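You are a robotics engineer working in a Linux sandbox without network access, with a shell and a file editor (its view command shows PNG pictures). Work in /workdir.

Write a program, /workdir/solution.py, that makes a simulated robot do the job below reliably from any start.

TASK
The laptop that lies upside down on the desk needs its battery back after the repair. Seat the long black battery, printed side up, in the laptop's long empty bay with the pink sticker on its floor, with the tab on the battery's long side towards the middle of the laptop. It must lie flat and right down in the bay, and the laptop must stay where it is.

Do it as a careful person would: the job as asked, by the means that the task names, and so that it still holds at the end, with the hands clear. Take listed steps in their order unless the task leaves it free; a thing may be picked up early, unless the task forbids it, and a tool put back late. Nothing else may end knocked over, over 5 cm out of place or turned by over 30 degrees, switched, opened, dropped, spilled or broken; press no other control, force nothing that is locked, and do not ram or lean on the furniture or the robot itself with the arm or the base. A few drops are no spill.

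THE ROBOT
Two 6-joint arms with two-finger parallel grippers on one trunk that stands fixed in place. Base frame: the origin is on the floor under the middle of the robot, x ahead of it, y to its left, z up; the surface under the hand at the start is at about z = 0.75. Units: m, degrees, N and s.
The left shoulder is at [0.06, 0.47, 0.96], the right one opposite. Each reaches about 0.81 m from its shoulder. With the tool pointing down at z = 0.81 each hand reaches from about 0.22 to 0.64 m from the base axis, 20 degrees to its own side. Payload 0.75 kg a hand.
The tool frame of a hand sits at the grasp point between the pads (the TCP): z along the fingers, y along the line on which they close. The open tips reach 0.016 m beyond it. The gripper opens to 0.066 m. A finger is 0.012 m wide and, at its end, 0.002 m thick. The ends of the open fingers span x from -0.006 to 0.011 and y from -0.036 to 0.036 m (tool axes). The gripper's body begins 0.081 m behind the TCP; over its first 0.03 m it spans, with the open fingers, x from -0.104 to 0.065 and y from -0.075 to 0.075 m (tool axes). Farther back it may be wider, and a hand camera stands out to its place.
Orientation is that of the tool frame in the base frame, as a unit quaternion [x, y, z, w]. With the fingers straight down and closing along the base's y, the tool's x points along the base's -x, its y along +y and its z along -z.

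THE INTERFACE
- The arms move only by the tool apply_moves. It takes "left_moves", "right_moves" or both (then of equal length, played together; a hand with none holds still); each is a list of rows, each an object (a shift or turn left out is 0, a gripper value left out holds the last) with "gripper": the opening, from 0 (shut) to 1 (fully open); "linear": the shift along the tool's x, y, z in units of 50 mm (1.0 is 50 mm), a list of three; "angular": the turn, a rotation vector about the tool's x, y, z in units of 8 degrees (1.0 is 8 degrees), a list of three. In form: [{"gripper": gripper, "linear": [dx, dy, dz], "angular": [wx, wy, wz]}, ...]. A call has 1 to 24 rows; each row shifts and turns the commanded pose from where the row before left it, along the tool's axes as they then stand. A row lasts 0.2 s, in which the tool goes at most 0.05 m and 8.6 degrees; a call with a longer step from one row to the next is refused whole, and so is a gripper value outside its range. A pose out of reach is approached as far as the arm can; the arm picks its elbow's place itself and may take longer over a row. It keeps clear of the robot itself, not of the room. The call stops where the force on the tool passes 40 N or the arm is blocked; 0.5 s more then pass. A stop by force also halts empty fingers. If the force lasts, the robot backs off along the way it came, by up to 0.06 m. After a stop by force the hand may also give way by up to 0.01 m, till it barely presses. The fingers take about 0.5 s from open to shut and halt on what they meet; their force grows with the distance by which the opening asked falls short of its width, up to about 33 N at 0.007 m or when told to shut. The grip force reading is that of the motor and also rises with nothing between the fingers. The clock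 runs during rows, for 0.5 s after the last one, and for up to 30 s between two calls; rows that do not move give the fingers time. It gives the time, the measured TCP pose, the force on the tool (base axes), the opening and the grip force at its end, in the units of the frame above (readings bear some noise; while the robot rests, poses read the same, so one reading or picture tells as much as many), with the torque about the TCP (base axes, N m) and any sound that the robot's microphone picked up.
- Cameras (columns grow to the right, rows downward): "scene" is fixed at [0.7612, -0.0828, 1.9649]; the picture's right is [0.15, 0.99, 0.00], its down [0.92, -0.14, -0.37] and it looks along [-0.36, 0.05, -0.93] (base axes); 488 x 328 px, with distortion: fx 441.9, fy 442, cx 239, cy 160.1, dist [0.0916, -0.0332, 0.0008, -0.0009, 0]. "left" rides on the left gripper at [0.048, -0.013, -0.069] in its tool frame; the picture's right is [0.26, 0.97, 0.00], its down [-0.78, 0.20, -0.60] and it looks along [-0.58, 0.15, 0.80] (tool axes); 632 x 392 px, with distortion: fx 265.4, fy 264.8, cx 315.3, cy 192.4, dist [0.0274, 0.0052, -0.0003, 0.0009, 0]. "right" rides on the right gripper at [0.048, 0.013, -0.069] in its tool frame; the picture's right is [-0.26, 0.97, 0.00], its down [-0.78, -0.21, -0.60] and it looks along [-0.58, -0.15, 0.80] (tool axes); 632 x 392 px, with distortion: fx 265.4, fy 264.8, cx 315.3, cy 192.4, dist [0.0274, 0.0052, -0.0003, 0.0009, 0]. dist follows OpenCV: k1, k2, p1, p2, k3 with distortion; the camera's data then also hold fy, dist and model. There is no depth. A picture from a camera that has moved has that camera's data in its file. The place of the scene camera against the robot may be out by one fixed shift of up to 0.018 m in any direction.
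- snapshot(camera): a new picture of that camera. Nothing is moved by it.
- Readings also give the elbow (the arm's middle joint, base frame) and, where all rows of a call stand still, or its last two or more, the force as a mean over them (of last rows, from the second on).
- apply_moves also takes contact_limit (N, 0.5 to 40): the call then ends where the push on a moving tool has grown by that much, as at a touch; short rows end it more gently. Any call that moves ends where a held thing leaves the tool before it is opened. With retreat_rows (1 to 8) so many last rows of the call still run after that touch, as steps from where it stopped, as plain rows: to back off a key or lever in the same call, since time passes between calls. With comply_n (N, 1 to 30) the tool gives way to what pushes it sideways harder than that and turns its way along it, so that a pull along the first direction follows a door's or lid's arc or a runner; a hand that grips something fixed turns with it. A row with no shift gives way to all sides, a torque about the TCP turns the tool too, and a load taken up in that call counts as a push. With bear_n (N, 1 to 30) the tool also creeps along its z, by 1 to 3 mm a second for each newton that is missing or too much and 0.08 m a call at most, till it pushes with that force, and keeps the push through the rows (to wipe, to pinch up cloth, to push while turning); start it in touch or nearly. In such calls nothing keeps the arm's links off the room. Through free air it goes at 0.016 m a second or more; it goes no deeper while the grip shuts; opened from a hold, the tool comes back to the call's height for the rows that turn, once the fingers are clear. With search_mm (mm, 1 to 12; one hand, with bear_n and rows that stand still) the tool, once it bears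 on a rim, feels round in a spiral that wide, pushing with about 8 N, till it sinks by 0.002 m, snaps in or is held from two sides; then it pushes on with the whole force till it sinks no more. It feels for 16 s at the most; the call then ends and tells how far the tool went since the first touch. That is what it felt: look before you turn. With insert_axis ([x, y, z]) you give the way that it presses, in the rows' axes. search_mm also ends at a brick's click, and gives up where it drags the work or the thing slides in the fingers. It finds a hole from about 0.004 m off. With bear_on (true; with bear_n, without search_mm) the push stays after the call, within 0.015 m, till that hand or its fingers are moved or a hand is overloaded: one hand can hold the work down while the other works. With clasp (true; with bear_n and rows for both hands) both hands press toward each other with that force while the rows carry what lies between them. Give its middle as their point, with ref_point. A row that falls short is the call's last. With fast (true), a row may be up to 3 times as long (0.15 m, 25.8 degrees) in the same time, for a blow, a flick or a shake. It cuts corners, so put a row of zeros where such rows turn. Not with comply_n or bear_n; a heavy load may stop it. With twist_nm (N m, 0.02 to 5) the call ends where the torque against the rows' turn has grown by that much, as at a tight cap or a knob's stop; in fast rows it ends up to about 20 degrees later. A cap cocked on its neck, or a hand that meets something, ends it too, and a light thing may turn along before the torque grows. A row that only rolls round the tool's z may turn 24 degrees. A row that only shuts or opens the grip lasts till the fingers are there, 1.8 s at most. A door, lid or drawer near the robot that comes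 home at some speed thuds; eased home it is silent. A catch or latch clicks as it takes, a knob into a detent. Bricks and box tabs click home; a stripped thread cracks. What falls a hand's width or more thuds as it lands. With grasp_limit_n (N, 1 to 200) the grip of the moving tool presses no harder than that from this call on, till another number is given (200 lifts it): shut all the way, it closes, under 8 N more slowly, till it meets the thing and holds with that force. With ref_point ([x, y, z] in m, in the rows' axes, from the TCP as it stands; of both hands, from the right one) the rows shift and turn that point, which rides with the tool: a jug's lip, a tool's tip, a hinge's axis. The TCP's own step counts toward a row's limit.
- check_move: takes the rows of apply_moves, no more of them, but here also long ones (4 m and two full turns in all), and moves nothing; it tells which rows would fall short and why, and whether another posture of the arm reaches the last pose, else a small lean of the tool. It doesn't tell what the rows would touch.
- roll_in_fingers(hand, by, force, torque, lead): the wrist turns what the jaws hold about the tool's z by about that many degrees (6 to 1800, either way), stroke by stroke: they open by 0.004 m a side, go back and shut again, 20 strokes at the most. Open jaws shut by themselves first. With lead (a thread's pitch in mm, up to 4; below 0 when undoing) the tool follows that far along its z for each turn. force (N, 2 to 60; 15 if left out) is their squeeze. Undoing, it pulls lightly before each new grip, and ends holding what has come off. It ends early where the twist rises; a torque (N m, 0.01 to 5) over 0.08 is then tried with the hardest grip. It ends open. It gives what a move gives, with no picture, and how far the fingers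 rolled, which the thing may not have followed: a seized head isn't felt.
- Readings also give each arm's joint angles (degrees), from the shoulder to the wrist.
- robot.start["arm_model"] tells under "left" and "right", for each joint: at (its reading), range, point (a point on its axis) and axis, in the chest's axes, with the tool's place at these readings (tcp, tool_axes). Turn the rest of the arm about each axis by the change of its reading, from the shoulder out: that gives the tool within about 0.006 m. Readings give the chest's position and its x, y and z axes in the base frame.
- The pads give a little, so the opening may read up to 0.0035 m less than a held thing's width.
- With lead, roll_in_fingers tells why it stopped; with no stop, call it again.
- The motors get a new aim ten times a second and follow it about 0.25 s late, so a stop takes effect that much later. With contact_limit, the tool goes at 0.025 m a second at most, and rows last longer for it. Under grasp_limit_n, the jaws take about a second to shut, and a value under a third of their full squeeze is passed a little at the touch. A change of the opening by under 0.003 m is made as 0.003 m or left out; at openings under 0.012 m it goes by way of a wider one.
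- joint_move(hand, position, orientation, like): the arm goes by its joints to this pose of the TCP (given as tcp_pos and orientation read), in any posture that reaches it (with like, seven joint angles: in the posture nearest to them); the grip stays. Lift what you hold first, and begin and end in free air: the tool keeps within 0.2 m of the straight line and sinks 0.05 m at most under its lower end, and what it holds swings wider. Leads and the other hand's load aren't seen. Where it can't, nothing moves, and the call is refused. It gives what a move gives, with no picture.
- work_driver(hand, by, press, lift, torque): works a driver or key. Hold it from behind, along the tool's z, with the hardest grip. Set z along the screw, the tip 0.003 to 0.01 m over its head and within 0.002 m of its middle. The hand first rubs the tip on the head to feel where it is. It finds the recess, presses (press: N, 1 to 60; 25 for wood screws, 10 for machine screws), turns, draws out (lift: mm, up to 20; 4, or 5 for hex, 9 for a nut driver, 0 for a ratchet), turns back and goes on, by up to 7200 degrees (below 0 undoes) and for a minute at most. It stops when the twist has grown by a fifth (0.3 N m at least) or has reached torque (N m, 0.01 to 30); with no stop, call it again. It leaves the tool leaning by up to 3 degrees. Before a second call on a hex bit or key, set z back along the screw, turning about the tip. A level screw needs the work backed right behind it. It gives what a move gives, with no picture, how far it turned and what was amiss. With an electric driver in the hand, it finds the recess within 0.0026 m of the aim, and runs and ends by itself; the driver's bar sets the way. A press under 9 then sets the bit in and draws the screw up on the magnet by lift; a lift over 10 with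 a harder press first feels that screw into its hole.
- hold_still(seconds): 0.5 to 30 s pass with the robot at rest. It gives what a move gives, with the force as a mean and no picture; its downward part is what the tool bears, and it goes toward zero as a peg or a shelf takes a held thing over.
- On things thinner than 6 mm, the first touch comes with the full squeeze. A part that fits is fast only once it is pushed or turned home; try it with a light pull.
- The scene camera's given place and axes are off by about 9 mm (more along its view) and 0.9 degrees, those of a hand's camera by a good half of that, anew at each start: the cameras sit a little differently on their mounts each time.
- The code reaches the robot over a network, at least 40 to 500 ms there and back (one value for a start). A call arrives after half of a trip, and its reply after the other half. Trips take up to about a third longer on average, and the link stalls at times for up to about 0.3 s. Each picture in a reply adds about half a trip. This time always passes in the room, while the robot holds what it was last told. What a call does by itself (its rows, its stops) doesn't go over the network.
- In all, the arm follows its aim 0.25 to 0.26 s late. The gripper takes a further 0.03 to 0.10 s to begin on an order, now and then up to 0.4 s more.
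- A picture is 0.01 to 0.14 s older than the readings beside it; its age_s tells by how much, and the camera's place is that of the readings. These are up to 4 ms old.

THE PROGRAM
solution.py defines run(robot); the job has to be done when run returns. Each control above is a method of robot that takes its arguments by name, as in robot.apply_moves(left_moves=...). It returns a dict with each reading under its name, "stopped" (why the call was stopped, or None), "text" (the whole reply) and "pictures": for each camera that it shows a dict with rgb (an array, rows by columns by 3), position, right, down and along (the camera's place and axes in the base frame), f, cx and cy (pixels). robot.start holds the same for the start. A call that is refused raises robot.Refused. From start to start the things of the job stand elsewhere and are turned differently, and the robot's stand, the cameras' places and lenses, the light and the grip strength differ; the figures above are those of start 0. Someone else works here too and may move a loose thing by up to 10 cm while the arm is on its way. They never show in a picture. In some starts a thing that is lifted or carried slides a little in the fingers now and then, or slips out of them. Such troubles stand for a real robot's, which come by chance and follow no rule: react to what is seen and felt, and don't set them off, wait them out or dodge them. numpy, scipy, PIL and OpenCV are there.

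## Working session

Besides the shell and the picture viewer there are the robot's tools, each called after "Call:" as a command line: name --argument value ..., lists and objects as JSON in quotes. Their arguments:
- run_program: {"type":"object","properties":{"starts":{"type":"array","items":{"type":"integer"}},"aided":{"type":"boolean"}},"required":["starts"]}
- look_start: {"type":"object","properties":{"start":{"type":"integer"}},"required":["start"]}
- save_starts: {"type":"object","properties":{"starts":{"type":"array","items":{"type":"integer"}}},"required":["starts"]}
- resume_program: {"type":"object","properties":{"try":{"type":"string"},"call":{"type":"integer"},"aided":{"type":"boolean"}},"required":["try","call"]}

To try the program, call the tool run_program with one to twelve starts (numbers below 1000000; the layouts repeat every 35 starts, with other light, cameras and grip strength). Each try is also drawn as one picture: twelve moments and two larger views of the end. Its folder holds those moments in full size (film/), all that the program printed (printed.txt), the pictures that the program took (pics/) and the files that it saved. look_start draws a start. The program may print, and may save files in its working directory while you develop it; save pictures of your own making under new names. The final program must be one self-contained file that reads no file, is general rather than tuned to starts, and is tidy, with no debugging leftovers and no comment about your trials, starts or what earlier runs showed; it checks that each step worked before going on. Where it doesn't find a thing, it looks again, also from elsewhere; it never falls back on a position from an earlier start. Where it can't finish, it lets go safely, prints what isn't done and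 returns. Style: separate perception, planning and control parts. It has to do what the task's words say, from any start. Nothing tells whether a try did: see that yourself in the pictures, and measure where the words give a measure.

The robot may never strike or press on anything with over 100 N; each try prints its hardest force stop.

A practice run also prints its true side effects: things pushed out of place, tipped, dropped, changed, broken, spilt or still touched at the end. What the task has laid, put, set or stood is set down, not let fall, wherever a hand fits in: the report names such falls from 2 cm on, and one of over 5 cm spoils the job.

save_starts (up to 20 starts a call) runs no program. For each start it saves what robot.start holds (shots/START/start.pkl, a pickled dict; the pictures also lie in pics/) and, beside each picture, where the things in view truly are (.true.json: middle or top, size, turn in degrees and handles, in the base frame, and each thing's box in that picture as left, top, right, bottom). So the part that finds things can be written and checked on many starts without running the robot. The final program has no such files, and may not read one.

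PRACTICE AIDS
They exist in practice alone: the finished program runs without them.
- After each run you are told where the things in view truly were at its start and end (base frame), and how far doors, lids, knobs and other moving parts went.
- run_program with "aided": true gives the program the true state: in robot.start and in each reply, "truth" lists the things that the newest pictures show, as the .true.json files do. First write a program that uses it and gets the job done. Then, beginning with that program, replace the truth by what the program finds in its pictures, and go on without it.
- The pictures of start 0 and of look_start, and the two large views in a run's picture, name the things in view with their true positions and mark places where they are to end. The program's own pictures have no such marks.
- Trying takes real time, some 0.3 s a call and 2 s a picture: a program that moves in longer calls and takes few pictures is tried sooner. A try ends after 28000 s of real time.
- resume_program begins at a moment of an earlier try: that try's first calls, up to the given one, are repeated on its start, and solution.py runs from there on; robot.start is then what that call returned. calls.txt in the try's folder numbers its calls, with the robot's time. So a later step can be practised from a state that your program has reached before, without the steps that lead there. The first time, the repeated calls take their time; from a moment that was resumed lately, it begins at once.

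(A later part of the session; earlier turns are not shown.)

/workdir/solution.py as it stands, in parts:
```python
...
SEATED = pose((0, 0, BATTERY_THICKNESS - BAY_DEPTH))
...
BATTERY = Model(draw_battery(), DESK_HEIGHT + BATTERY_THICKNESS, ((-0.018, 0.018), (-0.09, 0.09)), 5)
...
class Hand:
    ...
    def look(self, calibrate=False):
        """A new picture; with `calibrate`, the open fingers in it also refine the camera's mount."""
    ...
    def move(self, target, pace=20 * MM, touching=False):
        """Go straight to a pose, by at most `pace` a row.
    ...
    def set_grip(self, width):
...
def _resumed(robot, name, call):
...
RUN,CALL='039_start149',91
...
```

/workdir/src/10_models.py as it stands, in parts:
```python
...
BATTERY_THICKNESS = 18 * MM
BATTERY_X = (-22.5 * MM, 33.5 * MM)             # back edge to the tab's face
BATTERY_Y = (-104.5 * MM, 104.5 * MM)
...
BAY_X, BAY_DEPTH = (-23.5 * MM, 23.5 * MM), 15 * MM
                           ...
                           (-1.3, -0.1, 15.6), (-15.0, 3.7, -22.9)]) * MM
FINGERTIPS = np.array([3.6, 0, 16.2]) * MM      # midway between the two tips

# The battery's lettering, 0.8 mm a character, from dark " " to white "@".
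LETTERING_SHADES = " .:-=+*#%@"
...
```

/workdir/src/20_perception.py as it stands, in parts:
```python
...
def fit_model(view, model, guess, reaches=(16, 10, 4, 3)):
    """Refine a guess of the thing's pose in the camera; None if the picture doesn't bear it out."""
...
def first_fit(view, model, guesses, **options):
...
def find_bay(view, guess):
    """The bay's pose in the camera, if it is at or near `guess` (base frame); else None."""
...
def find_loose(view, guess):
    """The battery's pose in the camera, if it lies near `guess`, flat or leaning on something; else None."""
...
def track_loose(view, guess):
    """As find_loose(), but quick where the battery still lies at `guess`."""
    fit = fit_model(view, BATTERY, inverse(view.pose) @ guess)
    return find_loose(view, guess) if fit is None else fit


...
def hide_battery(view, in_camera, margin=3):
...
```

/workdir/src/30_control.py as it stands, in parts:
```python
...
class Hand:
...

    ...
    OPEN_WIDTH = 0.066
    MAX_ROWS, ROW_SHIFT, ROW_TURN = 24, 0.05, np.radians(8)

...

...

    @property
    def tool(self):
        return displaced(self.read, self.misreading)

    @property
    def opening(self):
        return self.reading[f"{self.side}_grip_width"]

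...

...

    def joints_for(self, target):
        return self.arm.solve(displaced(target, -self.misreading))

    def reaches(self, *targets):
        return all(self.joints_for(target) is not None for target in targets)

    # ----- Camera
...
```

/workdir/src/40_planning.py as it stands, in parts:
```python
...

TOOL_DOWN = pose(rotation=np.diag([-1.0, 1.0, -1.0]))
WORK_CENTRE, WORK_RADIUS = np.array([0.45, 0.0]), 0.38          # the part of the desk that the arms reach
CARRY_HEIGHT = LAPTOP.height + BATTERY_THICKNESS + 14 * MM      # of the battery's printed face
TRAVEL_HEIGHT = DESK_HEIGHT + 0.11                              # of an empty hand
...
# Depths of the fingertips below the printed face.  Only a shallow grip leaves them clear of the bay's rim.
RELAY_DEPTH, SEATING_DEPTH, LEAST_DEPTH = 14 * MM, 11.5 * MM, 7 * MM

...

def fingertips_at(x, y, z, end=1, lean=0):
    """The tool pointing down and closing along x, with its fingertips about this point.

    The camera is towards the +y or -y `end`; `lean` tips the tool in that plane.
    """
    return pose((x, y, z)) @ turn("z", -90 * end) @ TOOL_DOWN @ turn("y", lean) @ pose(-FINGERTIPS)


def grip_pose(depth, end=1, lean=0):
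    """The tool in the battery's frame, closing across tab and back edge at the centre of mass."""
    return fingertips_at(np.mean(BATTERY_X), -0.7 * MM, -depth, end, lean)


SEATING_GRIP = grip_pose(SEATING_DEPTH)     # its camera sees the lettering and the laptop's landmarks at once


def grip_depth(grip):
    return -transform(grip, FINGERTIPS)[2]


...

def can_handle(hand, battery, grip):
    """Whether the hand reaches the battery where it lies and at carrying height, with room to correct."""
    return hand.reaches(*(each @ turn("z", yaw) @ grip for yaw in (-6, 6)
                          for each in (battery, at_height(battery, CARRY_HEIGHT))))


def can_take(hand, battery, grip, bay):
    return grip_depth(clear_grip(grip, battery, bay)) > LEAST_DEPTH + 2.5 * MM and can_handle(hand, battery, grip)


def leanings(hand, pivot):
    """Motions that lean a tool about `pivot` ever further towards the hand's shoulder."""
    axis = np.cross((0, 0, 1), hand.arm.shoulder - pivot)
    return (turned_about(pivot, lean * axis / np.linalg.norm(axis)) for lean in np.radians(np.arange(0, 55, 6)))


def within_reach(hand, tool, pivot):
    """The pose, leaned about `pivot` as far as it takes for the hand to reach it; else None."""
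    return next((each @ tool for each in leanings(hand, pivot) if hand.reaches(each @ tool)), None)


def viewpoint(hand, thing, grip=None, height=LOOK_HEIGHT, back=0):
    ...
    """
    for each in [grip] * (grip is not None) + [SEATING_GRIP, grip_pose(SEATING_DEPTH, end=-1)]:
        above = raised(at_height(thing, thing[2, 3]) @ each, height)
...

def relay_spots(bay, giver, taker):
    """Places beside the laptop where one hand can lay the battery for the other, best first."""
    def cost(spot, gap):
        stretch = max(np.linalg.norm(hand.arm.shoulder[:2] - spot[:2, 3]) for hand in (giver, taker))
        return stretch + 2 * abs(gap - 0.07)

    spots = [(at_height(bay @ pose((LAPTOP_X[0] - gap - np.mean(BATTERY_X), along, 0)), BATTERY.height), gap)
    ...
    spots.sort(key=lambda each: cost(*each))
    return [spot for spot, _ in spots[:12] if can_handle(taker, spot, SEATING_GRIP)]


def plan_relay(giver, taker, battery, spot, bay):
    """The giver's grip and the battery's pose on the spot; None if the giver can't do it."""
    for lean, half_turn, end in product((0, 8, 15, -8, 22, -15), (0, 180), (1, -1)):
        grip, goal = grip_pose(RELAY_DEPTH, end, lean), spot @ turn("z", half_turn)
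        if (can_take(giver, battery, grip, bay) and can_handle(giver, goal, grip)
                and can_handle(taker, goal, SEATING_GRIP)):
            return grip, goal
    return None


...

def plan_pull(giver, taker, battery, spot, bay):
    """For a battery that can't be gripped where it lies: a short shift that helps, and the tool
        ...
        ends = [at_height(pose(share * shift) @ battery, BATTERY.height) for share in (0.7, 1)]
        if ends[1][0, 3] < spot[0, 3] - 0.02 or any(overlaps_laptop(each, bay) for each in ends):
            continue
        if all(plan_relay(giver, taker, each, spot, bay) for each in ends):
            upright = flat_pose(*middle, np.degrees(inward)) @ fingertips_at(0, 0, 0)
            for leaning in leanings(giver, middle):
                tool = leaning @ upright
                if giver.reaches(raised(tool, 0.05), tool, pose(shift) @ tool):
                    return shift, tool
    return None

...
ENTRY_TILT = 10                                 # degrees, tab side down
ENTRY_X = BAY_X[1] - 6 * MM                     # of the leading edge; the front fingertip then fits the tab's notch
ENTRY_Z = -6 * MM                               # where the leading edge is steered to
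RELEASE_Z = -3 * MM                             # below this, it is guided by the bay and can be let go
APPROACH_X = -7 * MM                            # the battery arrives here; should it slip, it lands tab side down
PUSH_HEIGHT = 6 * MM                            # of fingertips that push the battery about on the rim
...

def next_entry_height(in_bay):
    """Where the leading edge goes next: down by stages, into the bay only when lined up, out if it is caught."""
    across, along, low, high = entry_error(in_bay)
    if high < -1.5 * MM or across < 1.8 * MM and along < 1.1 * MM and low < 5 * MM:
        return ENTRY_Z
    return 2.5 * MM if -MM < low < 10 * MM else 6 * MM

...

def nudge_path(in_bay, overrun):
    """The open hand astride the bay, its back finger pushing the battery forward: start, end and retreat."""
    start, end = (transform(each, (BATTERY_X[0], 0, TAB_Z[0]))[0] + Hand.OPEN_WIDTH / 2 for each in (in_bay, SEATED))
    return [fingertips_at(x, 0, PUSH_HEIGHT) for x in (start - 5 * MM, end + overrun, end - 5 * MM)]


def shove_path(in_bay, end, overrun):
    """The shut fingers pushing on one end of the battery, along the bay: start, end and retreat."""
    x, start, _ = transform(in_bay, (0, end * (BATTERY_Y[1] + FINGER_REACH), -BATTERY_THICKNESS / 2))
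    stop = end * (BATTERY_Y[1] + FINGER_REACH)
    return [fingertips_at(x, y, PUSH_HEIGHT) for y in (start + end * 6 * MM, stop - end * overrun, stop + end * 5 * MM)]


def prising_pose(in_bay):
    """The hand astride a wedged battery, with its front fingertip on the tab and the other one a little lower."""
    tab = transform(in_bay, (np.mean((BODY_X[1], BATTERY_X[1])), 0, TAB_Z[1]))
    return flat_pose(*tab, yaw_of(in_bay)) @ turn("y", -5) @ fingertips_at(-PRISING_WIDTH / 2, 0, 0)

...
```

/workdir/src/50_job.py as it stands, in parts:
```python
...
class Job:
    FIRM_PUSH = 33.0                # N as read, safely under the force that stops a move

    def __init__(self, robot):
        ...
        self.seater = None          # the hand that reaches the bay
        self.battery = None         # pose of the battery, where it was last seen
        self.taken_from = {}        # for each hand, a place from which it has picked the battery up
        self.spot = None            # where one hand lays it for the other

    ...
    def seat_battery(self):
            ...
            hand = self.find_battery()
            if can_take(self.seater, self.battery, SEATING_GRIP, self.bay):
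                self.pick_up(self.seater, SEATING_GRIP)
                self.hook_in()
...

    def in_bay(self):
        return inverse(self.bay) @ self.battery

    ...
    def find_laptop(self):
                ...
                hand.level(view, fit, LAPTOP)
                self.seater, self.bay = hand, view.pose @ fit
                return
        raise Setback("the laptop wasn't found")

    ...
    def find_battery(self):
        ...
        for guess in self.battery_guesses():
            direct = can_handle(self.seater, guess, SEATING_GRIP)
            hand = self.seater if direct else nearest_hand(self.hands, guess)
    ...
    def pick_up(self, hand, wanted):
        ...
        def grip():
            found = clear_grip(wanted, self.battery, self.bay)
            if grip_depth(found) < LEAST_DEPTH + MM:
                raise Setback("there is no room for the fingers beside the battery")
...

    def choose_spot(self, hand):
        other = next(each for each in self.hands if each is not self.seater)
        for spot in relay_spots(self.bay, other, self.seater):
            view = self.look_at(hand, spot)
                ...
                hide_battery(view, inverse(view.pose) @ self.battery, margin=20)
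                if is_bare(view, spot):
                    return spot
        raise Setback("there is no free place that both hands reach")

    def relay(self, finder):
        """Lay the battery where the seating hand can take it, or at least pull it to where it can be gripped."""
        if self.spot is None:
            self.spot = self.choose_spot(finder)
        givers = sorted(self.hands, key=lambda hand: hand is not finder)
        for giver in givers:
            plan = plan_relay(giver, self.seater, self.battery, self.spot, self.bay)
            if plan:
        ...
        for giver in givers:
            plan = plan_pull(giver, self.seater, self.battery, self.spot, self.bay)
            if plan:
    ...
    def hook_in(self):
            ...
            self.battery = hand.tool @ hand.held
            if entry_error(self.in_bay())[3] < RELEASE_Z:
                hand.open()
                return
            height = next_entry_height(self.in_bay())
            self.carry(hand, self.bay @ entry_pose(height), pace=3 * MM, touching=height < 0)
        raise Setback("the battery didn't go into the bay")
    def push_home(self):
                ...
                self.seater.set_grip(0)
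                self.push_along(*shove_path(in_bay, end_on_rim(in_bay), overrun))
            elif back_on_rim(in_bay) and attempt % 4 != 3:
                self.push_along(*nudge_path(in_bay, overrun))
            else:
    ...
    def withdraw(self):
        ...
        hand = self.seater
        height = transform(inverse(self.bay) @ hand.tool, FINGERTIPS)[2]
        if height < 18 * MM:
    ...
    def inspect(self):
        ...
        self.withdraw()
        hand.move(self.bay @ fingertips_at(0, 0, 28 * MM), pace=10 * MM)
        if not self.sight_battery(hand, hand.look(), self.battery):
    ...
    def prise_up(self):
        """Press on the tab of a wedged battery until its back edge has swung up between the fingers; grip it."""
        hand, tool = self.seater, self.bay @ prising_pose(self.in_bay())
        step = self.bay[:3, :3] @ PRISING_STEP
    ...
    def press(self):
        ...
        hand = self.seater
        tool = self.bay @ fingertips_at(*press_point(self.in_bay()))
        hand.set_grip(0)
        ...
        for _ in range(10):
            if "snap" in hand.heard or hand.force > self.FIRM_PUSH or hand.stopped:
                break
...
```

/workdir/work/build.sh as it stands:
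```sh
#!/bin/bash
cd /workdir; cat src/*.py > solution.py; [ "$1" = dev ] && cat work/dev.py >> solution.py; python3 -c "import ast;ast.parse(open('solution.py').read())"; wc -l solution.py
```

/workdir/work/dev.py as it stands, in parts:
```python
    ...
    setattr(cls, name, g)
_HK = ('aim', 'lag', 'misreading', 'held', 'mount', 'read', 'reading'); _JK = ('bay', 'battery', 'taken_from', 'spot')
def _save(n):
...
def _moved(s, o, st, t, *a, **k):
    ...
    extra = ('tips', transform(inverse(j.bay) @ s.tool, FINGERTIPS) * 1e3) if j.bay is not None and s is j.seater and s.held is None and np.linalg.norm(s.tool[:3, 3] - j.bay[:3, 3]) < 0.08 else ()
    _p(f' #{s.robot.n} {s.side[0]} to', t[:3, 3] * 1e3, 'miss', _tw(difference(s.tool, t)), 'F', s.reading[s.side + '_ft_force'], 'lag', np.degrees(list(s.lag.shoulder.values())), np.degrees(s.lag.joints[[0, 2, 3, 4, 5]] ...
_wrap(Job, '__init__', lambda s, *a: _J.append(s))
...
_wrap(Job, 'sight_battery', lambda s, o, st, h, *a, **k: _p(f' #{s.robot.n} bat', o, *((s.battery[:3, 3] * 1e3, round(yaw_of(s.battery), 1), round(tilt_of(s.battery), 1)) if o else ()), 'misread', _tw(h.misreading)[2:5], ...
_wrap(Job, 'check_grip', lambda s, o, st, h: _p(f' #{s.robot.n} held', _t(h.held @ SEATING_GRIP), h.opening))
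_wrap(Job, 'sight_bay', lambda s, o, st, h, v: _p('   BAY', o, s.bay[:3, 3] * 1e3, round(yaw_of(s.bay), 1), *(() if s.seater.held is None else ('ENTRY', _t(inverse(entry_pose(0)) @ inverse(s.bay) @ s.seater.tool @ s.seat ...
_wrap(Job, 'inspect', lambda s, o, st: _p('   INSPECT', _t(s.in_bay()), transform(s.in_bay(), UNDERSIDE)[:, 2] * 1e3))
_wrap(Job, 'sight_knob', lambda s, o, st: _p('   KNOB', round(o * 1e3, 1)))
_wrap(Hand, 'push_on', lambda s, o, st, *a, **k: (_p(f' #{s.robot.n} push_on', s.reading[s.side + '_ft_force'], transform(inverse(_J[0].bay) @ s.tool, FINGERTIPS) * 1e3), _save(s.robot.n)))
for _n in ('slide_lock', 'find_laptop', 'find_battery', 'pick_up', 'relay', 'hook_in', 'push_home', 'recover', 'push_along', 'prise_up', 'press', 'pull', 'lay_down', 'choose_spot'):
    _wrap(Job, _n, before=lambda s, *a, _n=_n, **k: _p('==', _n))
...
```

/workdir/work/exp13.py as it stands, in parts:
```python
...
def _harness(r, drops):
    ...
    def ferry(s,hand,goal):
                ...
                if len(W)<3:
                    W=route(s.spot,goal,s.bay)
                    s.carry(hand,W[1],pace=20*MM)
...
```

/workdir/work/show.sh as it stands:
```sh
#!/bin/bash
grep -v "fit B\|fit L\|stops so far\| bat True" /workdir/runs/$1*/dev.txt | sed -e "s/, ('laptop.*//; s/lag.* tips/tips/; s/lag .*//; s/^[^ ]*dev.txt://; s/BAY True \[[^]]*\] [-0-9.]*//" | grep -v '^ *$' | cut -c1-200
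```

```bash
cd /workdir; cp -r src work/src_039; python3 - <<'E'
def edit(p,pairs):
    s=open(p).read()
    for a,b in pairs:
        assert s.count(a)==1,(p,a,s.count(a))
        s=s.replace(a,b)
    open(p,'w').write(s)

edit('src/10_models.py',[("""FINGERTIPS = np.array([3.6, 0, 16.2]) * MM      # midway between the two tips
""","""FINGERTIPS = np.array([3.6, 0, 16.2]) * MM      # midway between the two tips
TIP_CORNERS = FINGERTIPS + box_corners((-5 * MM, 5 * MM), [0], [0])
""")])

edit('src/30_control.py',[
("""    def joints_for(self, target):
        return self.arm.solve(displaced(target, -self.misreading))

    def reaches(self, *targets):
        return all(self.joints_for(target) is not None for target in targets)
""","""    def bend(self, *targets):
        \"\"\"The elbow's least bend in degrees at these poses, up to EASY_BEND; 0 if one is out of reach.\"\"\"
        least = self.EASY_BEND
        for target in targets:
            joints = self.arm.solve(displaced(target, -self.misreading))
            if joints is None:
                return 0
            least = min(least, np.degrees(joints[self.arm.ELBOW]))
        return least

    def reaches(self, *targets):
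        return self.bend(*targets) >= self.LEAST_BEND
"""),
("""    MAX_ROWS, ROW_SHIFT""","""    LEAST_BEND, EASY_BEND = 40, 52      # the straighter the elbow, the more its friction reads as a force
    MAX_ROWS, ROW_SHIFT"""),
("""    @property
    def force(self):
        return np.linalg.norm(self.reading[f"{self.side}_ft_force"])
""","""    @property
    def downward_push(self):
        return self.reading[f"{self.side}_ft_force"][2]
"""),
])

edit('src/40_planning.py',[
("RELAY_DEPTH, SEATING_DEPTH, LEAST_DEPTH = 14 * MM, 11.5 * MM, 7 * MM","RELAY_DEPTH, SEATING_DEPTH, LEAST_DEPTH = 14 * MM, 10 * MM, 7 * MM"),
('''def fingertips_at(x, y, z, end=1, lean=0):
    """The tool pointing down and closing along x, with its fingertips about this point.

    The camera is towards the +y or -y `end`; `lean` tips the tool in that plane.
    """
    return pose((x, y, z)) @ turn("z", -90 * end) @ TOOL_DOWN @ turn("y", lean) @ pose(-FINGERTIPS)


def grip_pose(depth, end=1, lean=0):
    """The tool in the battery's frame, closing across tab and back edge at the centre of mass."""
    return fingertips_at(np.mean(BATTERY_X), -0.7 * MM, -depth, end, lean)


SEATING_GRIP = grip_pose(SEATING_DEPTH)     # its camera sees the lettering and the laptop's landmarks at once


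def grip_depth(grip):
    return -transform(grip, FINGERTIPS)[2]
''','''def fingertips_at(x, y, z, lean=0, end=1):
    """The tool pointing down and closing along x, with its fingertips about this point and no lower.

    The camera is towards the +y or -y `end`; the wrist leans that way by `lean` degrees.
    """
    tool = turn("z", -90 * end) @ TOOL_DOWN @ turn("y", -lean) @ pose(-FINGERTIPS)
    return pose((x, y, z - tip_height(tool))) @ tool


def tip_height(tool):
    return transform(tool, TIP_CORNERS)[:, 2].min()


def grip_pose(depth, lean=0, end=1):
    """The tool in the battery's frame, closing across tab and back edge at the centre of mass."""
    return fingertips_at(np.mean(BATTERY_X), -0.7 * MM, -depth, lean, end)


def grip_depth(grip):
    return -tip_height(grip)
'''),
('''def can_handle(hand, battery, grip):
    """Whether the hand reaches the battery where it lies and at carrying height, with room to correct."""
    return hand.reaches(*(each @ turn("z", yaw) @ grip for yaw in (-6, 6)
                          for each in (battery, at_height(battery, CARRY_HEIGHT))))


def can_take(hand, battery, grip, bay):
    return grip_depth(clear_grip(grip, battery, bay)) > LEAST_DEPTH + 2.5 * MM and can_handle(hand, battery, grip)
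''','''def handling_poses(battery, grip):
    """The tool at the battery where it lies and at carrying height, with room to correct."""
    return [each @ turn("z", yaw) @ grip for yaw in (-6, 6) for each in (battery, at_height(battery, CARRY_HEIGHT))]


def can_take(hand, battery, grip, bay):
    return (grip_depth(clear_grip(grip, battery, bay)) > LEAST_DEPTH + 2 * MM
            and hand.reaches(*handling_poses(battery, grip)))


def seating_lean(hand, bay):
    """The least lean of the wrist that lets the hand work in the bay with an easy bend of its elbow."""
    leans = sorted(range(-26, 27, 2), key=abs)
    return max(leans, key=lambda lean: hand.bend(bay @ entry_pose(5 * MM) @ grip_pose(SEATING_DEPTH, lean)))
'''),
('''    """The pose, leaned about `pivot` as far as it takes for the hand to reach it; else None."""
    return next((each @ tool for each in leanings(hand, pivot) if hand.reaches(each @ tool)), None)
''','''    """The pose, leaned about `pivot` as far as it takes for the hand to reach it easily; None if it doesn't."""
    best = max((each @ tool for each in leanings(hand, pivot)), key=hand.bend)
    return best if hand.reaches(best) else None
'''),
("[SEATING_GRIP, grip_pose(SEATING_DEPTH, end=-1)]","[grip_pose(SEATING_DEPTH, end=end) for end in (1, -1)]"),
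('''def relay_spots(bay, giver, taker):
    """Places beside the laptop where one hand can lay the battery for the other, best first."""
    def cost(spot, gap):
        stretch = max(np.linalg.norm(hand.arm.shoulder[:2] - spot[:2, 3]) for hand in (giver, taker))
        return stretch + 2 * abs(gap - 0.07)
''','''def relay_spots(bay, giver, taker, grip):
    """Places beside the laptop where one hand can lay the battery for the other's grip, best first."""
    def cost(spot, gap):
        wrists = spot[:2, 3], transform(spot @ grip, WRIST)[:2]
        stretch = max(np.linalg.norm(hand.arm.shoulder[:2] - wrist) for hand, wrist in zip((giver, taker), wrists))
        return stretch + 2 * abs(gap - 0.07)
'''),
('''    return [spot for spot, _ in spots[:12] if can_handle(taker, spot, SEATING_GRIP)]


def plan_relay(giver, taker, battery, spot, bay):
    """The giver's grip and the battery's pose on the spot; None if the giver can't do it."""
    for lean, half_turn, end in product((0, 8, 15, -8, 22, -15), (0, 180), (1, -1)):
        grip, goal = grip_pose(RELAY_DEPTH, end, lean), spot @ turn("z", half_turn)
        if (can_take(giver, battery, grip, bay) and can_handle(giver, goal, grip)
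                and can_handle(taker, goal, SEATING_GRIP)):
            return grip, goal
    return None
''','''    return [spot for spot, _ in spots[:12] if taker.reaches(*handling_poses(spot, grip))]


def plan_relay(giver, battery, places, bay):
    """The easiest grip for the giver, and the one of the places where it lays the battery; None if it can't."""
    def ease(plan):
        grip, place = plan
        return giver.bend(*handling_poses(battery, grip), *handling_poses(place, grip))

    grips = [grip_pose(RELAY_DEPTH, lean, end) for lean, end in product((0, -8, 8, -15, 15, -22, 22), (1, -1))]
    best = max(product((grip for grip in grips if can_take(giver, battery, grip, bay)), places), key=ease, default=None)
    return best if best and ease(best) >= giver.LEAST_BEND else None
'''),
("def plan_pull(giver, taker, battery, spot, bay):","def plan_pull(giver, battery, places, bay):"),
("ends[1][0, 3] < spot[0, 3] - 0.02","ends[1][0, 3] < places[0][0, 3] - 0.02"),
("plan_relay(giver, taker, each, spot, bay)","plan_relay(giver, each, places, bay)"),
("""            for leaning in leanings(giver, middle):
                tool = leaning @ upright
                if giver.reaches(raised(tool, 0.05), tool, pose(shift) @ tool):
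                    return shift, tool
""","""            tool = within_reach(giver, upright, middle)
            if tool is not None and giver.reaches(raised(tool, 0.05), pose(shift) @ tool):
                return shift, tool
"""),
('''def leanings(hand, pivot):
    """Motions that lean a tool about `pivot` ever further towards the hand's shoulder."""
    axis = np.cross((0, 0, 1), hand.arm.shoulder - pivot)
    return (turned_about(pivot, lean * axis / np.linalg.norm(axis)) for lean in np.radians(np.arange(0, 55, 6)))


''',''),
('''    """The pose, leaned about `pivot` as far as it takes for the hand to reach it easily; None if it doesn't."""
    best = max((each @ tool for each in leanings(hand, pivot)), key=hand.bend)
''','''    """The pose, leaned about `pivot` towards the hand's shoulder until it is easy to reach; None if it is too far."""
    axis = np.cross((0, 0, 1), hand.arm.shoulder - pivot)
    leans = np.outer(np.radians(np.arange(0, 55, 6)), axis / np.linalg.norm(axis))
    best = max((turned_about(pivot, lean) @ tool for lean in leans), key=hand.bend)
'''),
("TOOL_DOWN = pose(rotation=np.diag([-1.0, 1.0, -1.0]))\n","TOOL_DOWN = pose(rotation=np.diag([-1.0, 1.0, -1.0]))\nWRIST = (0, 0, -0.2)                                            # in the tool's frame\n"),
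("""ENTRY_X = BAY_X[1] - 6 * MM                     # of the leading edge; the front fingertip then fits the tab's notch
ENTRY_Z = -6 * MM                               # where the leading edge is steered to
RELEASE_Z = -3 * MM                             # below this, it is guided by the bay and can be let go
""","""ENTRY_X = BAY_X[1] - 6 * MM                     # of the leading edge
ENTRY_Z, RELEASE_GAP = -6 * MM, 2.5 * MM        # how deep it is steered at most, and how near to that it is let go
"""),
('''def next_entry_height(in_bay):
    """Where the leading edge goes next: down by stages, into the bay only when lined up, out if it is caught."""
    across, along, low, high = entry_error(in_bay)
    if high < -1.5 * MM or across < 1.8 * MM and along < 1.1 * MM and low < 5 * MM:
        return ENTRY_Z
''','''def final_entry_height(grip):
    """As deep as the leading edge may go.  The front fingertip stays out of the notch, where the tab would clamp it."""
    tip = transform(entry_pose(0), (BATTERY_X[1], 0, -grip_depth(grip)))
    return np.clip(0.5 * MM - tip[2], ENTRY_Z, -3.5 * MM)


def next_entry_height(in_bay, final):
    """Where the leading edge goes next: down by stages, into the bay only when lined up, out if it is caught."""
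    across, along, low, high = entry_error(in_bay)
    if high < -1.5 * MM or across < 1.8 * MM and along < 1.1 * MM and low < 5 * MM:
        return final
'''),
("def nudge_path(in_bay, overrun):","def nudge_path(in_bay, overrun, lean):"),
("fingertips_at(x, 0, PUSH_HEIGHT) for x in","fingertips_at(x, 0, PUSH_HEIGHT, lean) for x in"),
('''def shove_path(in_bay, end, overrun):
    """The shut fingers pushing on one end of the battery, along the bay: start, end and retreat."""
    x, start, _ = transform(in_bay, (0, end * (BATTERY_Y[1] + FINGER_REACH), -BATTERY_THICKNESS / 2))
    stop = end * (BATTERY_Y[1] + FINGER_REACH)
    return [fingertips_at(x, y, PUSH_HEIGHT) for y in (start + end * 6 * MM, stop - end * overrun, stop + end * 5 * MM)]
''','''def shove_path(in_bay, overrun, lean):
    """The shut fingers pushing on the end that lies on the rim, along the bay: start, end and retreat."""
    end = end_on_rim(in_bay)
    stop = end * (BATTERY_Y[1] + FINGER_REACH + 12 * MM * max(0, -end * np.tan(np.radians(lean))))
    x, start, _ = transform(in_bay, (0, stop, -BATTERY_THICKNESS / 2))
    return [fingertips_at(x, y, PUSH_HEIGHT, lean)
            for y in (start + end * 6 * MM, stop - end * overrun, stop + end * 5 * MM)]
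'''),
("def prising_pose(in_bay):","def prising_pose(in_bay, lean):"),
("fingertips_at(-PRISING_WIDTH / 2, 0, 0)","fingertips_at(-PRISING_WIDTH / 2, 0, 0, lean)"),
])

edit('src/50_job.py',[
("    FIRM_PUSH = 33.0                # N as read, safely under the force that stops a move","    FIRM_PUSH = 32.0                # N"),
("""        self.battery = None         # pose of the battery, where it was last seen
""","""        self.lean = 0               # how far its wrist leans there
        self.battery = None         # pose of the battery, where it was last seen
"""),
("        self.spot = None            # where one hand lays it for the other","        self.places = None          # its poses on the spot where one hand lays it for the other"),
("""            if can_take(self.seater, self.battery, SEATING_GRIP, self.bay):
                self.pick_up(self.seater, SEATING_GRIP)""","""            if can_take(self.seater, self.battery, self.seating_grip, self.bay):
                self.pick_up(self.seater, self.seating_grip)"""),
("""    def in_bay(self):
""","""    @property
    def seating_grip(self):
        \"\"\"With this grip, the hand's camera sees the lettering and the laptop's landmarks at once.\"\"\"
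        return grip_pose(SEATING_DEPTH, self.lean)

    def in_bay(self):
"""),
("""                self.seater, self.bay = hand, view.pose @ fit
""","""                self.seater, self.bay = hand, view.pose @ fit
                self.lean = seating_lean(hand, self.bay)
"""),
("direct = can_handle(self.seater, guess, SEATING_GRIP)","direct = self.seater.reaches(*handling_poses(guess, self.seating_grip))"),
("if grip_depth(found) < LEAST_DEPTH + MM:","if grip_depth(found) < LEAST_DEPTH + 0.5 * MM:"),
("""    def choose_spot(self, hand):
        other = next(each for each in self.hands if each is not self.seater)
        for spot in relay_spots(self.bay, other, self.seater):""","""    def choose_places(self, hand):
        \"\"\"Find a bare spot for handing over; returns the battery's poses there that the seating hand can take.\"\"\"
        other = next(each for each in self.hands if each is not self.seater)
        for spot in relay_spots(self.bay, other, self.seater, self.seating_grip):"""),
("""                if is_bare(view, spot):
                    return spot
""","""                if is_bare(view, spot):
                    reverse = spot @ turn("z", 180)
                    easy = self.seater.bend(*handling_poses(reverse, self.seating_grip)) >= Hand.EASY_BEND
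                    return [spot, reverse] if easy else [spot]
"""),
("""        if self.spot is None:
            self.spot = self.choose_spot(finder)
""","""        self.places = self.places or self.choose_places(finder)
"""),
("plan_relay(giver, self.seater, self.battery, self.spot, self.bay)","plan_relay(giver, self.battery, self.places, self.bay)"),
("plan_pull(giver, self.seater, self.battery, self.spot, self.bay)","plan_pull(giver, self.battery, self.places, self.bay)"),
("""            if entry_error(self.in_bay())[3] < RELEASE_Z:
                hand.open()
                return
            height = next_entry_height(self.in_bay())
""","""            final = final_entry_height(inverse(hand.held))
            if entry_error(self.in_bay())[3] < final + RELEASE_GAP:
                hand.open()
                return
            height = next_entry_height(self.in_bay(), final)
"""),
("shove_path(in_bay, end_on_rim(in_bay), overrun)","shove_path(in_bay, overrun, self.lean)"),
("nudge_path(in_bay, overrun)","nudge_path(in_bay, overrun, self.lean)"),
("height = transform(inverse(self.bay) @ hand.tool, FINGERTIPS)[2]","height = tip_height(inverse(self.bay) @ hand.tool)"),
("fingertips_at(0, 0, 28 * MM)","fingertips_at(0, 0, 28 * MM, self.lean)"),
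("prising_pose(self.in_bay())","prising_pose(self.in_bay(), self.lean)"),
("fingertips_at(*press_point(self.in_bay()))","fingertips_at(*press_point(self.in_bay()), self.lean)"),
("hand.force > self.FIRM_PUSH","hand.downward_push > self.FIRM_PUSH"),
])

edit('work/dev.py',[
("_JK = ('bay', 'battery', 'taken_from', 'spot')","_JK = ('bay', 'battery', 'taken_from', 'places', 'lean')"),
("_t(h.held @ SEATING_GRIP)","_t(h.held @ s.seating_grip), 'depth', round(grip_depth(inverse(h.held)) * 1e3, 1)"),
("'choose_spot'","'choose_places'"),
("_wrap(Job, 'sight_knob'","_wrap(Job, 'find_laptop', lambda s, o, st: _p('   LEAN', s.lean))\n_wrap(Job, 'sight_knob'"),
("'t', s.reading['time'], *extra)","'t', s.reading['time'], *extra, 'elbow', round(s.reading[s.side + '_joint angles'][3]))"),
])
edit('work/exp13.py',[("route(s.spot,","route(s.places[0],")])
E
cat > work/sum.sh <<'E'
#!/bin/bash
# short summary of runs: sum.sh 028
for d in /workdir/runs/$1*; do echo "## $(basename $d): $(grep '^==\|SETBACK\|KNOB\|heard\|INSPECT\|STOPPED\|Traceback\|LEAN' $d/dev.txt | sed -e 's/^== find_battery/fb/; s/^== find_laptop/fl/; s/^== //; s/ *NOTE heard: /♪/; s/ *KNOB /K/; s/ *INSPECT \(\[[^]]*\]\).*/I\1/; s/.*STOPPED.*passed its limit.*/F40/; s/.*STOPPED.*left the tool.*/SLIP/; s/!! SETBACK/!!/; s/  */ /g' | tr '\n' ' ' | cut -c1-${2:-900}) | $(tail -1 $d/printed.txt | cut -c1-60)"; done
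E
sed -i 's/s\/lag .\*\/\/;/s\/lag .* elbow\/elbow\/;/' work/show.sh; cat work/show.sh; work/build.sh dev
```

```text
#!/bin/bash
grep -v "fit B\|fit L\|stops so far\| bat True" /workdir/runs/$1*/dev.txt | sed -e "s/, ('laptop.*//; s/lag.* tips/tips/; s/lag .* elbow/elbow/; s/^[^ ]*dev.txt://; s/BAY True \[[^]]*\] [-0-9.]*//" | grep -v '^ *$' | cut -c1-200
1756 solution.py
```

Call:
run_program --starts '[148,152,154]'

```text
start 148: the program ran to its end; ended at 239 s after 135 calls; force stops 0; side effects: none; picture: runs/041_start148/film.png
truly, at the start (base frame, m): laptop battery middle [0.577, -0.165, 0.759], turned -174.0 degrees; battery bay top [0.48, 0.078, 0.766], turned -90.0 degrees; case screw middle [0.456, -0.039, 0.777], turned -90.0 degrees; battery lock slider middle [0.511, 0.175, 0.777], slid to 0.0 (shut 0.0, open 0.006); memory clip on the battery side middle [0.53, 0.12, 0.777], slid to 0.0 (shut 0.0, open 0.004); cross head screwdriver middle [0.574, -0.4, 0.758], turned -90.0 degrees; blue memory module middle [0.565, 0.11, 0.775], turned -90.0 degrees; laptop middle [0.57, 0.118, 0.771], turned -90.0 degrees; laptop lid middle [0.57, 0.117, 0.754], turned to -0.0 degrees (shut 0.0, open 130.0); white antenna wire middle [0.624, 0.112, 0.782]; black antenna wire middle [0.628, 0.115, 0.782]; usb charger middle [0.754, -0.288, 0.764], turned 124.0 degrees; brown notebook cover middle [0.686, -0.485, 0.765], turned to -0.0 degrees (shut 0.0, open 180.0); white usb plug middle [0.792, -0.263, 0.764], turned 124.0 degrees; brown notebook middle [0.686, -0.485, 0.761], turned -78.0 degrees
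truly, at the end (base frame, m): laptop battery middle [0.485, 0.077, 0.775], turned -90.0 degrees; battery bay top [0.48, 0.077, 0.766], turned -90.0 degrees; cross head screwdriver middle [0.574, -0.4, 0.758], turned -90.0 degrees; battery lock slider middle [0.511, 0.175, 0.777], slid to -0.0 (shut 0.0, open 0.006); brown notebook cover middle [0.686, -0.485, 0.765], turned to -0.0 degrees (shut 0.0, open 180.0); memory clip on the battery side middle [0.53, 0.12, 0.777], slid to 0.0 (shut 0.0, open 0.004); brown notebook middle [0.686, -0.485, 0.761], turned -78.0 degrees; laptop middle [0.57, 0.117, 0.771], turned -90.0 degrees
truly, parts that move: battery lock slider slides from 0 (shut) to 6 (open) mm: 0 at the start, 0 to 6 on the way, -0 at the end; memory clip on the battery side slides from 0 (shut) to 4 (open) mm: 0 at the start, 0 to 0 on the way, 0 at the end; laptop lid turns from 0 (shut) to 130 (open) degrees: -0 at the start, -0 to -0 on the way, -0 at the end; brown notebook cover turns from 0 (shut) to 180 (open) degrees: -0 at the start, -0 to -0 on the way, -0 at the end; memory clip on the disk side slides from 0 (shut) to 4 (open) mm: 0 at the start, 0 to 0 on the way, 0 at the end; green notebook cover turns from 0 (shut) to 180 (open) degrees: -0 at the start, -0 to -0 on the way, -0 at the end
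Setback: the battery isn't seen in the bay.
The battery is seated and its lock is shut again.

start 152: the program ran to its end; ended at 177 s after 110 calls; force stops 0; side effects: none; picture: runs/041_start152/film.png
truly, at the start (base frame, m): laptop battery middle [0.539, -0.248, 0.759], turned -112.0 degrees; battery bay top [0.48, 0.077, 0.766], turned -90.0 degrees; cross head screwdriver middle [0.573, -0.4, 0.758], turned -90.0 degrees; battery lock slider middle [0.511, 0.175, 0.777], slid to 0.0 (shut 0.0, open 0.006); blue memory module middle [0.565, 0.109, 0.775], turned -90.0 degrees; laptop middle [0.57, 0.117, 0.771], turned -90.0 degrees; laptop lid middle [0.57, 0.117, 0.754], turned to -0.0 degrees (shut 0.0, open 130.0); white antenna wire middle [0.624, 0.112, 0.782]; black antenna wire middle [0.628, 0.115, 0.782]; brown notebook cover middle [0.686, -0.486, 0.765], turned to -0.0 degrees (shut 0.0, open 180.0)
truly, at the end (base frame, m): laptop battery middle [0.486, 0.077, 0.775], turned -90.0 degrees; battery bay top [0.481, 0.077, 0.766], turned -90.0 degrees; cross head screwdriver middle [0.573, -0.4, 0.758], turned -90.0 degrees; battery lock slider middle [0.512, 0.175, 0.777], slid to 0.0 (shut 0.0, open 0.006); brown notebook cover middle [0.686, -0.486, 0.765], turned to -0.0 degrees (shut 0.0, open 180.0); memory clip on the battery side middle [0.531, 0.12, 0.777], slid to 0.0 (shut 0.0, open 0.004); brown notebook middle [0.686, -0.485, 0.761], turned -78.0 degrees; laptop middle [0.571, 0.117, 0.771], turned -90.0 degrees
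truly, parts that move: battery lock slider slides from 0 (shut) to 6 (open) mm: 0 at the start, 0 to 6 on the way, 0 at the end; laptop lid turns from 0 (shut) to 130 (open) degrees: -0 at the start, -0 to -0 on the way, -0 at the end; brown notebook cover turns from 0 (shut) to 180 (open) degrees: -0 at the start, -0 to -0 on the way, -0 at the end; memory clip on the battery side slides from 0 (shut) to 4 (open) mm: 0 at the start, 0 to 0 on the way, 0 at the end; memory clip on the disk side slides from 0 (shut) to 4 (open) mm: 0 at the start, 0 to 0 on the way, 0 at the end; green notebook cover turns from 0 (shut) to 180 (open) degrees: -0 at the start, -0 to -0 on the way, -0 at the end
The battery is seated and its lock is shut again.

start 154: the program ran to its end; ended at 205 s after 124 calls; force stops 0; side effects: none; picture: runs/041_start154/film.png
truly, at the start (base frame, m): laptop battery middle [0.579, -0.269, 0.759], turned -151.0 degrees; battery bay top [0.48, 0.078, 0.766], turned -90.0 degrees; cross head screwdriver middle [0.574, -0.4, 0.758], turned -90.0 degrees; brown notebook cover middle [0.686, -0.485, 0.765], turned to -0.0 degrees (shut 0.0, open 180.0); brown notebook middle [0.686, -0.485, 0.761], turned -78.0 degrees; battery lock slider middle [0.511, 0.175, 0.777], slid to 0.0 (shut 0.0, open 0.006); usb charger middle [0.754, -0.288, 0.764], turned 124.0 degrees; blue memory module middle [0.565, 0.11, 0.775], turned -90.0 degrees; laptop middle [0.57, 0.118, 0.771], turned -90.0 degrees; white usb plug middle [0.792, -0.263, 0.764], turned 124.0 degrees; laptop lid middle [0.57, 0.117, 0.754], turned to -0.0 degrees (shut 0.0, open 130.0); green notebook cover middle [0.739, -0.535, 0.757], turned to -0.0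 degrees (shut 0.0, open 180.0); green notebook middle [0.739, -0.535, 0.753], turned -94.0 degrees; white antenna wire middle [0.624, 0.112, 0.782]
truly, at the end (base frame, m): laptop battery middle [0.486, 0.077, 0.775], turned -90.0 degrees; battery bay top [0.481, 0.077, 0.766], turned -90.0 degrees; cross head screwdriver middle [0.574, -0.4, 0.758], turned -90.0 degrees; battery lock slider middle [0.512, 0.175, 0.777], slid to -0.0 (shut 0.0, open 0.006); brown notebook cover middle [0.686, -0.485, 0.765], turned to -0.0 degrees (shut 0.0, open 180.0); brown notebook middle [0.686, -0.485, 0.761], turned -78.0 degrees; memory clip on the battery side middle [0.531, 0.12, 0.777], slid to 0.0 (shut 0.0, open 0.004); laptop middle [0.571, 0.117, 0.771], turned -90.0 degrees
truly, parts that move: brown notebook cover turns from 0 (shut) to 180 (open) degrees: -0 at the start, -0 to -0 on the way, -0 at the end; battery lock slider slides from 0 (shut) to 6 (open) mm: 0 at the start, 0 to 6 on the way, -0 at the end; laptop lid turns from 0 (shut) to 130 (open) degrees: -0 at the start, -0 to -0 on the way, -0 at the end; green notebook cover turns from 0 (shut) to 180 (open) degrees: -0 at the start, -0 to -0 on the way, -0 at the end; memory clip on the battery side slides from 0 (shut) to 4 (open) mm: 0 at the start, 0 to 0 on the way, 0 at the end; memory clip on the disk side slides from 0 (shut) to 4 (open) mm: 0 at the start, 0 to 0 on the way, 0 at the end
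The battery is seated and its lock is shut again.
```

```bash
cd /workdir; work/sum.sh 041; sed -n '/== hook_in/,/== slide_lock/p' runs/041_start148/dev.txt | grep -v NOTE | sed 's/lag.* tips/tips/; s/lag .* elbow/elbow/; s/misread.*//' | cut -c1-140 | head -75
```

```text
## 041_start148: fl  LEAN 20 slide_lock K-0.3 ♪click K5.8 fb relay choose_places pick_up lay_down fb pick_up hook_in push_home !! the battery isn't seen in the bay recover fb push_home I[-1.4 0.6 7.7 -0.2 8.9 -0. ] push_along I[ 0.8 -0.2 3.1 0.2 0. 0.1] press ♪snap I[ 0. -0.1 3.7 0.1 0.2 -0. ] slide_lock K5.8 ♪click K-0.3  | The battery is seated and its lock is shut again.
## 041_start152: fl  LEAN 18 slide_lock K-0.3 ♪click K5.8 fb relay choose_places pick_up lay_down fb pick_up hook_in push_home I[-2. 0.3 8.3 -0.1 9.3 -0.2] push_along I[-0.4 0.1 8.3 -0.1 9. 0. ] push_along I[ 0.5 -0.2 3.4 -0.2 0.3 -0. ] press ♪snap I[ 0. -0.1 3.7 0.1 0.1 0.1] slide_lock K5.8 ♪click K-0.3  | The battery is seated and its lock is shut again.
## 041_start154: fl  LEAN 16 slide_lock K-0.3 ♪click K5.8 fb relay choose_places pick_up lay_down fb pick_up hook_in push_home I[-0.9 -0.8 8.4 -0.1 9.1 0. ] push_along I[ 1. 0.2 3.7 -0. 0.2 -0. ] press ♪snap I[ 0. -0.1 3.8 -0.2 0.1 0. ] slide_lock K5.8 ♪click K-0.3  | The battery is seated and its lock is shut again.
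== hook_in
 #73 l to [382.2 -32.1 819.6] miss [-1.2 -2.2  1.5 -0.3 -0.3  0.2] F [-20.8, 24.8, -1.9] elbow 42
 #74 l to [481.5  79.5 819.6] miss [-1.3 -2.9  0.9 -0.9 -0.3 -0.2] F [-16.6, 11.7, -1.0] elbow 45
 #75 l to [480.9  83.5 819.6] miss [ 4.1 -1.2  8.  -0.7 -0.4 -0.3] F [22.3, -15.3, -8.5] elbow 65
     fit B 104 0.87 [ 0.  -0.1 -0.  -0.   0.   0. ]
 #76 held [-1.9 -0.1 -1.  -0.  -0.3  0. ] depth 11.5 0.0558
     fit L 38 0.93 [ 3.2 -1.2 -0.9 -1.1 -0.1 -0.4]
   BAY True [481.4  82.4 781. ] 0.6 ENTRY [ -4.4  -2.4  19.1   0.3 -10.2   0.1] [ 2.6  2.3 22.7 23.9]
 #77 l to [486.5  85.3 814.2] miss [-2.3 -0.2 -3.7  0.4  0.5 -0.1] F [-23.6, 15.4, -0.4] elbow 54
     fit B 104 0.87 [-0. -0. -0. -0. -0. -0.]
 #78 held [-1.9 -0.1 -1.  -0.1 -0.3  0. ] depth 11.5 0.0558
     fit L 46 0.87 [-0.5 -0.4  1.2  1.2 -0.3  0. ]
   BAY True [481.8  80.4 781. ] 0.7 ENTRY [-3.2  2.2  0.8 -0.8  0.8 -0.3] [ 3.7  1.8 -0.4  2.5]
 #79 l to [486.9  83.4 810.7] miss [-0.6  2.5 -2.6  0.3  0.6  0.2] F [-16.3, 12.2, 0.8] elbow 52
     fit B 103 0.87 [-0.  0. -0. -0.  0. -0.]
 #80 held [-1.9 -0.1 -1.  -0.1 -0.3  0. ] depth 11.5 0.0558
     fit L 33 0.77 [ 1.1 -1.   0.3 -0.1  0.   0. ]
   BAY True [481.8  80.5 781. ] 0.7 ENTRY [-1.   3.1 -0.   0.4  0.6  0.3] [ 1.6  3.3 -0.8  0.7]
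 #81 l to [486.9  83.4 810.7] miss [ 1.   1.4 -0.7  0.2  0.1  0.4] F [10.8, -6.6, -9.5] elbow 52
     fit B 104 0.87 [ 0. -0. -0. -0. -0. -0.]
 #82 held [-1.9 -0.1 -1.  -0.1 -0.3  0. ] depth 11.5 0.0558
     fit L 41 0.85 [ 1.2 -1.9 -0.2 -0.4  0.1 -0.1]
   BAY True [482.   80.8 781. ] 0.6 ENTRY [0.1 1.6 2.5 0.4 0.1 0.5] [1.1 2.  1.5 3.3]
 #83 l to [487.1  83.7 810.7] miss [ 1.6 -1.6  1.  -0.4 -0.6 -0.4] F [11.6, -8.3, -3.3] elbow 52
     fit B 104 0.87 [0. 0. 0. 0. 0. 0.]
 #84 held [-1.9 -0.1 -1.  -0.1 -0.3  0. ] depth 11.5 0.0558
     fit L 51 0.93 [ 1.  -1.1 -0.4  0.  -0.2  0. ]
   BAY True [481.9  80.7 781. ] 0.6 ENTRY [ 0.7 -1.   4.5 -0.3 -0.4 -0.4] [2.2 1.3 3.7 5.2]
 #85 l to [487.   83.7 810.7] miss [ 1.  -0.9  0.4 -0.1 -0.1  0.1] F [8.4, -5.8, -4.2] elbow 53
     fit B 104 0.87 [-0. -0.  0. -0.  0. -0.]
 #86 held [-1.9 -0.1 -1.  -0.1 -0.3  0. ] depth 11.5 0.0558
     fit L 48 0.89 [ 0.9 -0.8  0.4  0.   0.1 -0.1]
   BAY True [481.8  80.9 781. ] 0.6 ENTRY [ 0.3 -0.3  2.9 -0.1 -0.2  0. ] [1.  0.3 2.6 3.1]
 #87 l to [486.9  83.8 804.2] miss [ 0.4 -0.3  1.7  0.  -0.4 -0. ] F [3.8, -1.9, 2.4] elbow 53
     fit B 103 0.87 [-0.  0.  0.  0. -0.  0.]
 #88 held [-1.9 -0.1 -1.  -0.1 -0.3  0. ] depth 11.5 0.0558
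     fit L 42 0.89 [ 1.  -1.3 -0.   0.2 -0.   0.1]
   BAY True [481.8  80.5 781. ] 0.7 ENTRY [ 0.6  0.3 -2.2 -0.3 -0.2 -0.3] [ 0.6  0.2 -2.7 -1.6]
 #89 grip 66 0.0658 0.0
== push_home
 #90 l to [486.7  83.9 822.9] miss [-1.6  0.2 -1.1 -0.1  0.4  0. ] F [3.3, -2.6, -8.1] tips [ 0.4  1.4 24.6] elbow 53
 #91 l to [481.8  82.6 827.2] miss [ 1.9 -0.9  4.4 -0.5 -0.1  0.2] F [20.6, -13.6, -4.6] tips [ 1.9 -1.1 34.1] elbow 66
     fit B 12 0.2 None
     fit B 12 0.2 None
     fit B 7 0.15 None
     fit B 5 0.12 None
     fit B 4 0.08 None
     fit B 0 0.0 None
     fit B 0 0.0 None
     fit B 0 0.0 None
     fit B 0 0.0 None
     fit B 0 0.0 None
     fit B 0 0.0 None
     fit B 5 0.05 None
     fit B 0 0.0 None
     fit B 1 0.02 None
     fit B 5 0.06 None
     fit B 0 0.0 None
     fit B 10 0.1 None
 #92 bat False 
!! SETBACK the battery isn't seen in the bay
== recover
 #93 l to [483.4  82.4 860. ] miss [-1.4  0.5 -2.2  0.3  0.3 -0. ] F [-1.5, -0.2, -8.4] tips [ 0.2  0.2 60.4] elbow 64
== find_battery
 #94 l to [476.8 129.7 913.5] miss [-0.4  1.3 -0.1 -0.3 -0.1 -0. ] F [-0.7, 1.2, -7.8] elbow 63
     fit B 38 0.95 [  1.7   3.6 -13.7   0.3  -0.7   0.3]
     fit B 38 0.95 [-0.2  0.7  1.9  5.8  8.4  1.2]
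     fit B 38 0.95 [-0.2  0.6  3.2  5.8  8.4  1.2]
     fit B 17 0.42 None
     fit B 38 0.95 [-0.9  1.   2.  -0.1 -8.4  0.8]
     fit B 38 0.95 [-0.6  1.6  2.8  5.8  8.4  0.7]
     fit B 38 0.95 [-1.1  1.   2.9 -0.1 -8.4  0.8]
     fit B 17 0.42 None
     fit B 38 0.95 [-1.5  0.5  2.3 -0.  -8.4  0.3]
     fit B 17 0.42 None
```

```bash
cd /workdir; cat work/d1.py | head -30; python3 - <<'E'
p='src/20_perception.py'; s=open(p).read()
a='''    """As find_loose(), but quick where the battery still lies at `guess`."""
    fit = fit_model(view, BATTERY, inverse(view.pose) @ guess)
'''
b='''    """As find_loose(), but quick where the battery still lies at `guess` or has only settled from there."""
    fit = first_fit(view, BATTERY, (inverse(view.pose) @ raised(guess, -drop) for drop in (0, 6 * MM, 12 * MM)))
'''
assert a in s; open(p,'w').write(s.replace(a,b))
E
cat > work/exp17.py <<'E'
def experiment(r):
    job=_resumed(r,RUN,CALL); h=job.seater
    def see(tag):
        v=h.look(); f=track_loose(v,job.battery)
        if f is not None: hide_battery(v,f)
        fb=find_bay(v,job.bay)
        T=inverse(fb)@h.mount
        _p('SEE',tag,'bat',None if f is None else _t(inverse(fb)@f),'tips',[transform(T,FINGERTIPS+(0,s*h.opening/2,0))*1e3 for s in (1,-1)],h.opening,h.reading['left_ft_force'],'bay',_t(v.pose@fb))
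    job.battery=job.bay@SEATED
    see('stuck')
    h.set_grip(0.055); see('55')
    h.set_grip(0.066); see('66')
    h.move(raised(h.tool,0.015),pace=6*MM,touching=True); see('up')
E
work/build.sh dev; (echo "RUN,CALL='039_start149',95"; cat work/exp17.py) >> solution.py
```

```text
from lib import *
import sys
def getrec(run,n):
    R=pickle.load(open(f'/workdir/runs/{run}/rec.pkl','rb')); return [r for r in R if r[0]==n][0]
def getstate(run,n):
    st,S=pickle.load(open(f'/workdir/runs/{run}/state.pkl','rb')); k=max(k for k in S if k!="spot" and k<=n); return S[k]
if __name__=='__main__':
    run='028_start38'; ims=[]
    for n in (85,87):
        r=getrec(run,n); v=rec_view(r); hs,js=getstate(run,n)
        fb=find_held(v,r[6]@hs[0]['held']); hide_battery(v,fb.in_camera)
        T=inverse(v.pose)@js['bay']
        for reach in (10,4,3):
            pts,pix,w,tried=match_patches(v,LAPTOP,T,reach)
            T2,miss=solve_pose(v,T,inverse(v.pose)@js['bay'],pts,pix,w,reach); print(n,reach,len(pts),tried,(miss<0.5).sum(),(miss<1).sum(),tw(inverse(T)@T2)); T=T2
        ims.append(overlay(v,LAPTOP,T))
    cv2.imwrite('tmp.png',np.vstack(ims)[...,::-1])
1756 solution.py
```

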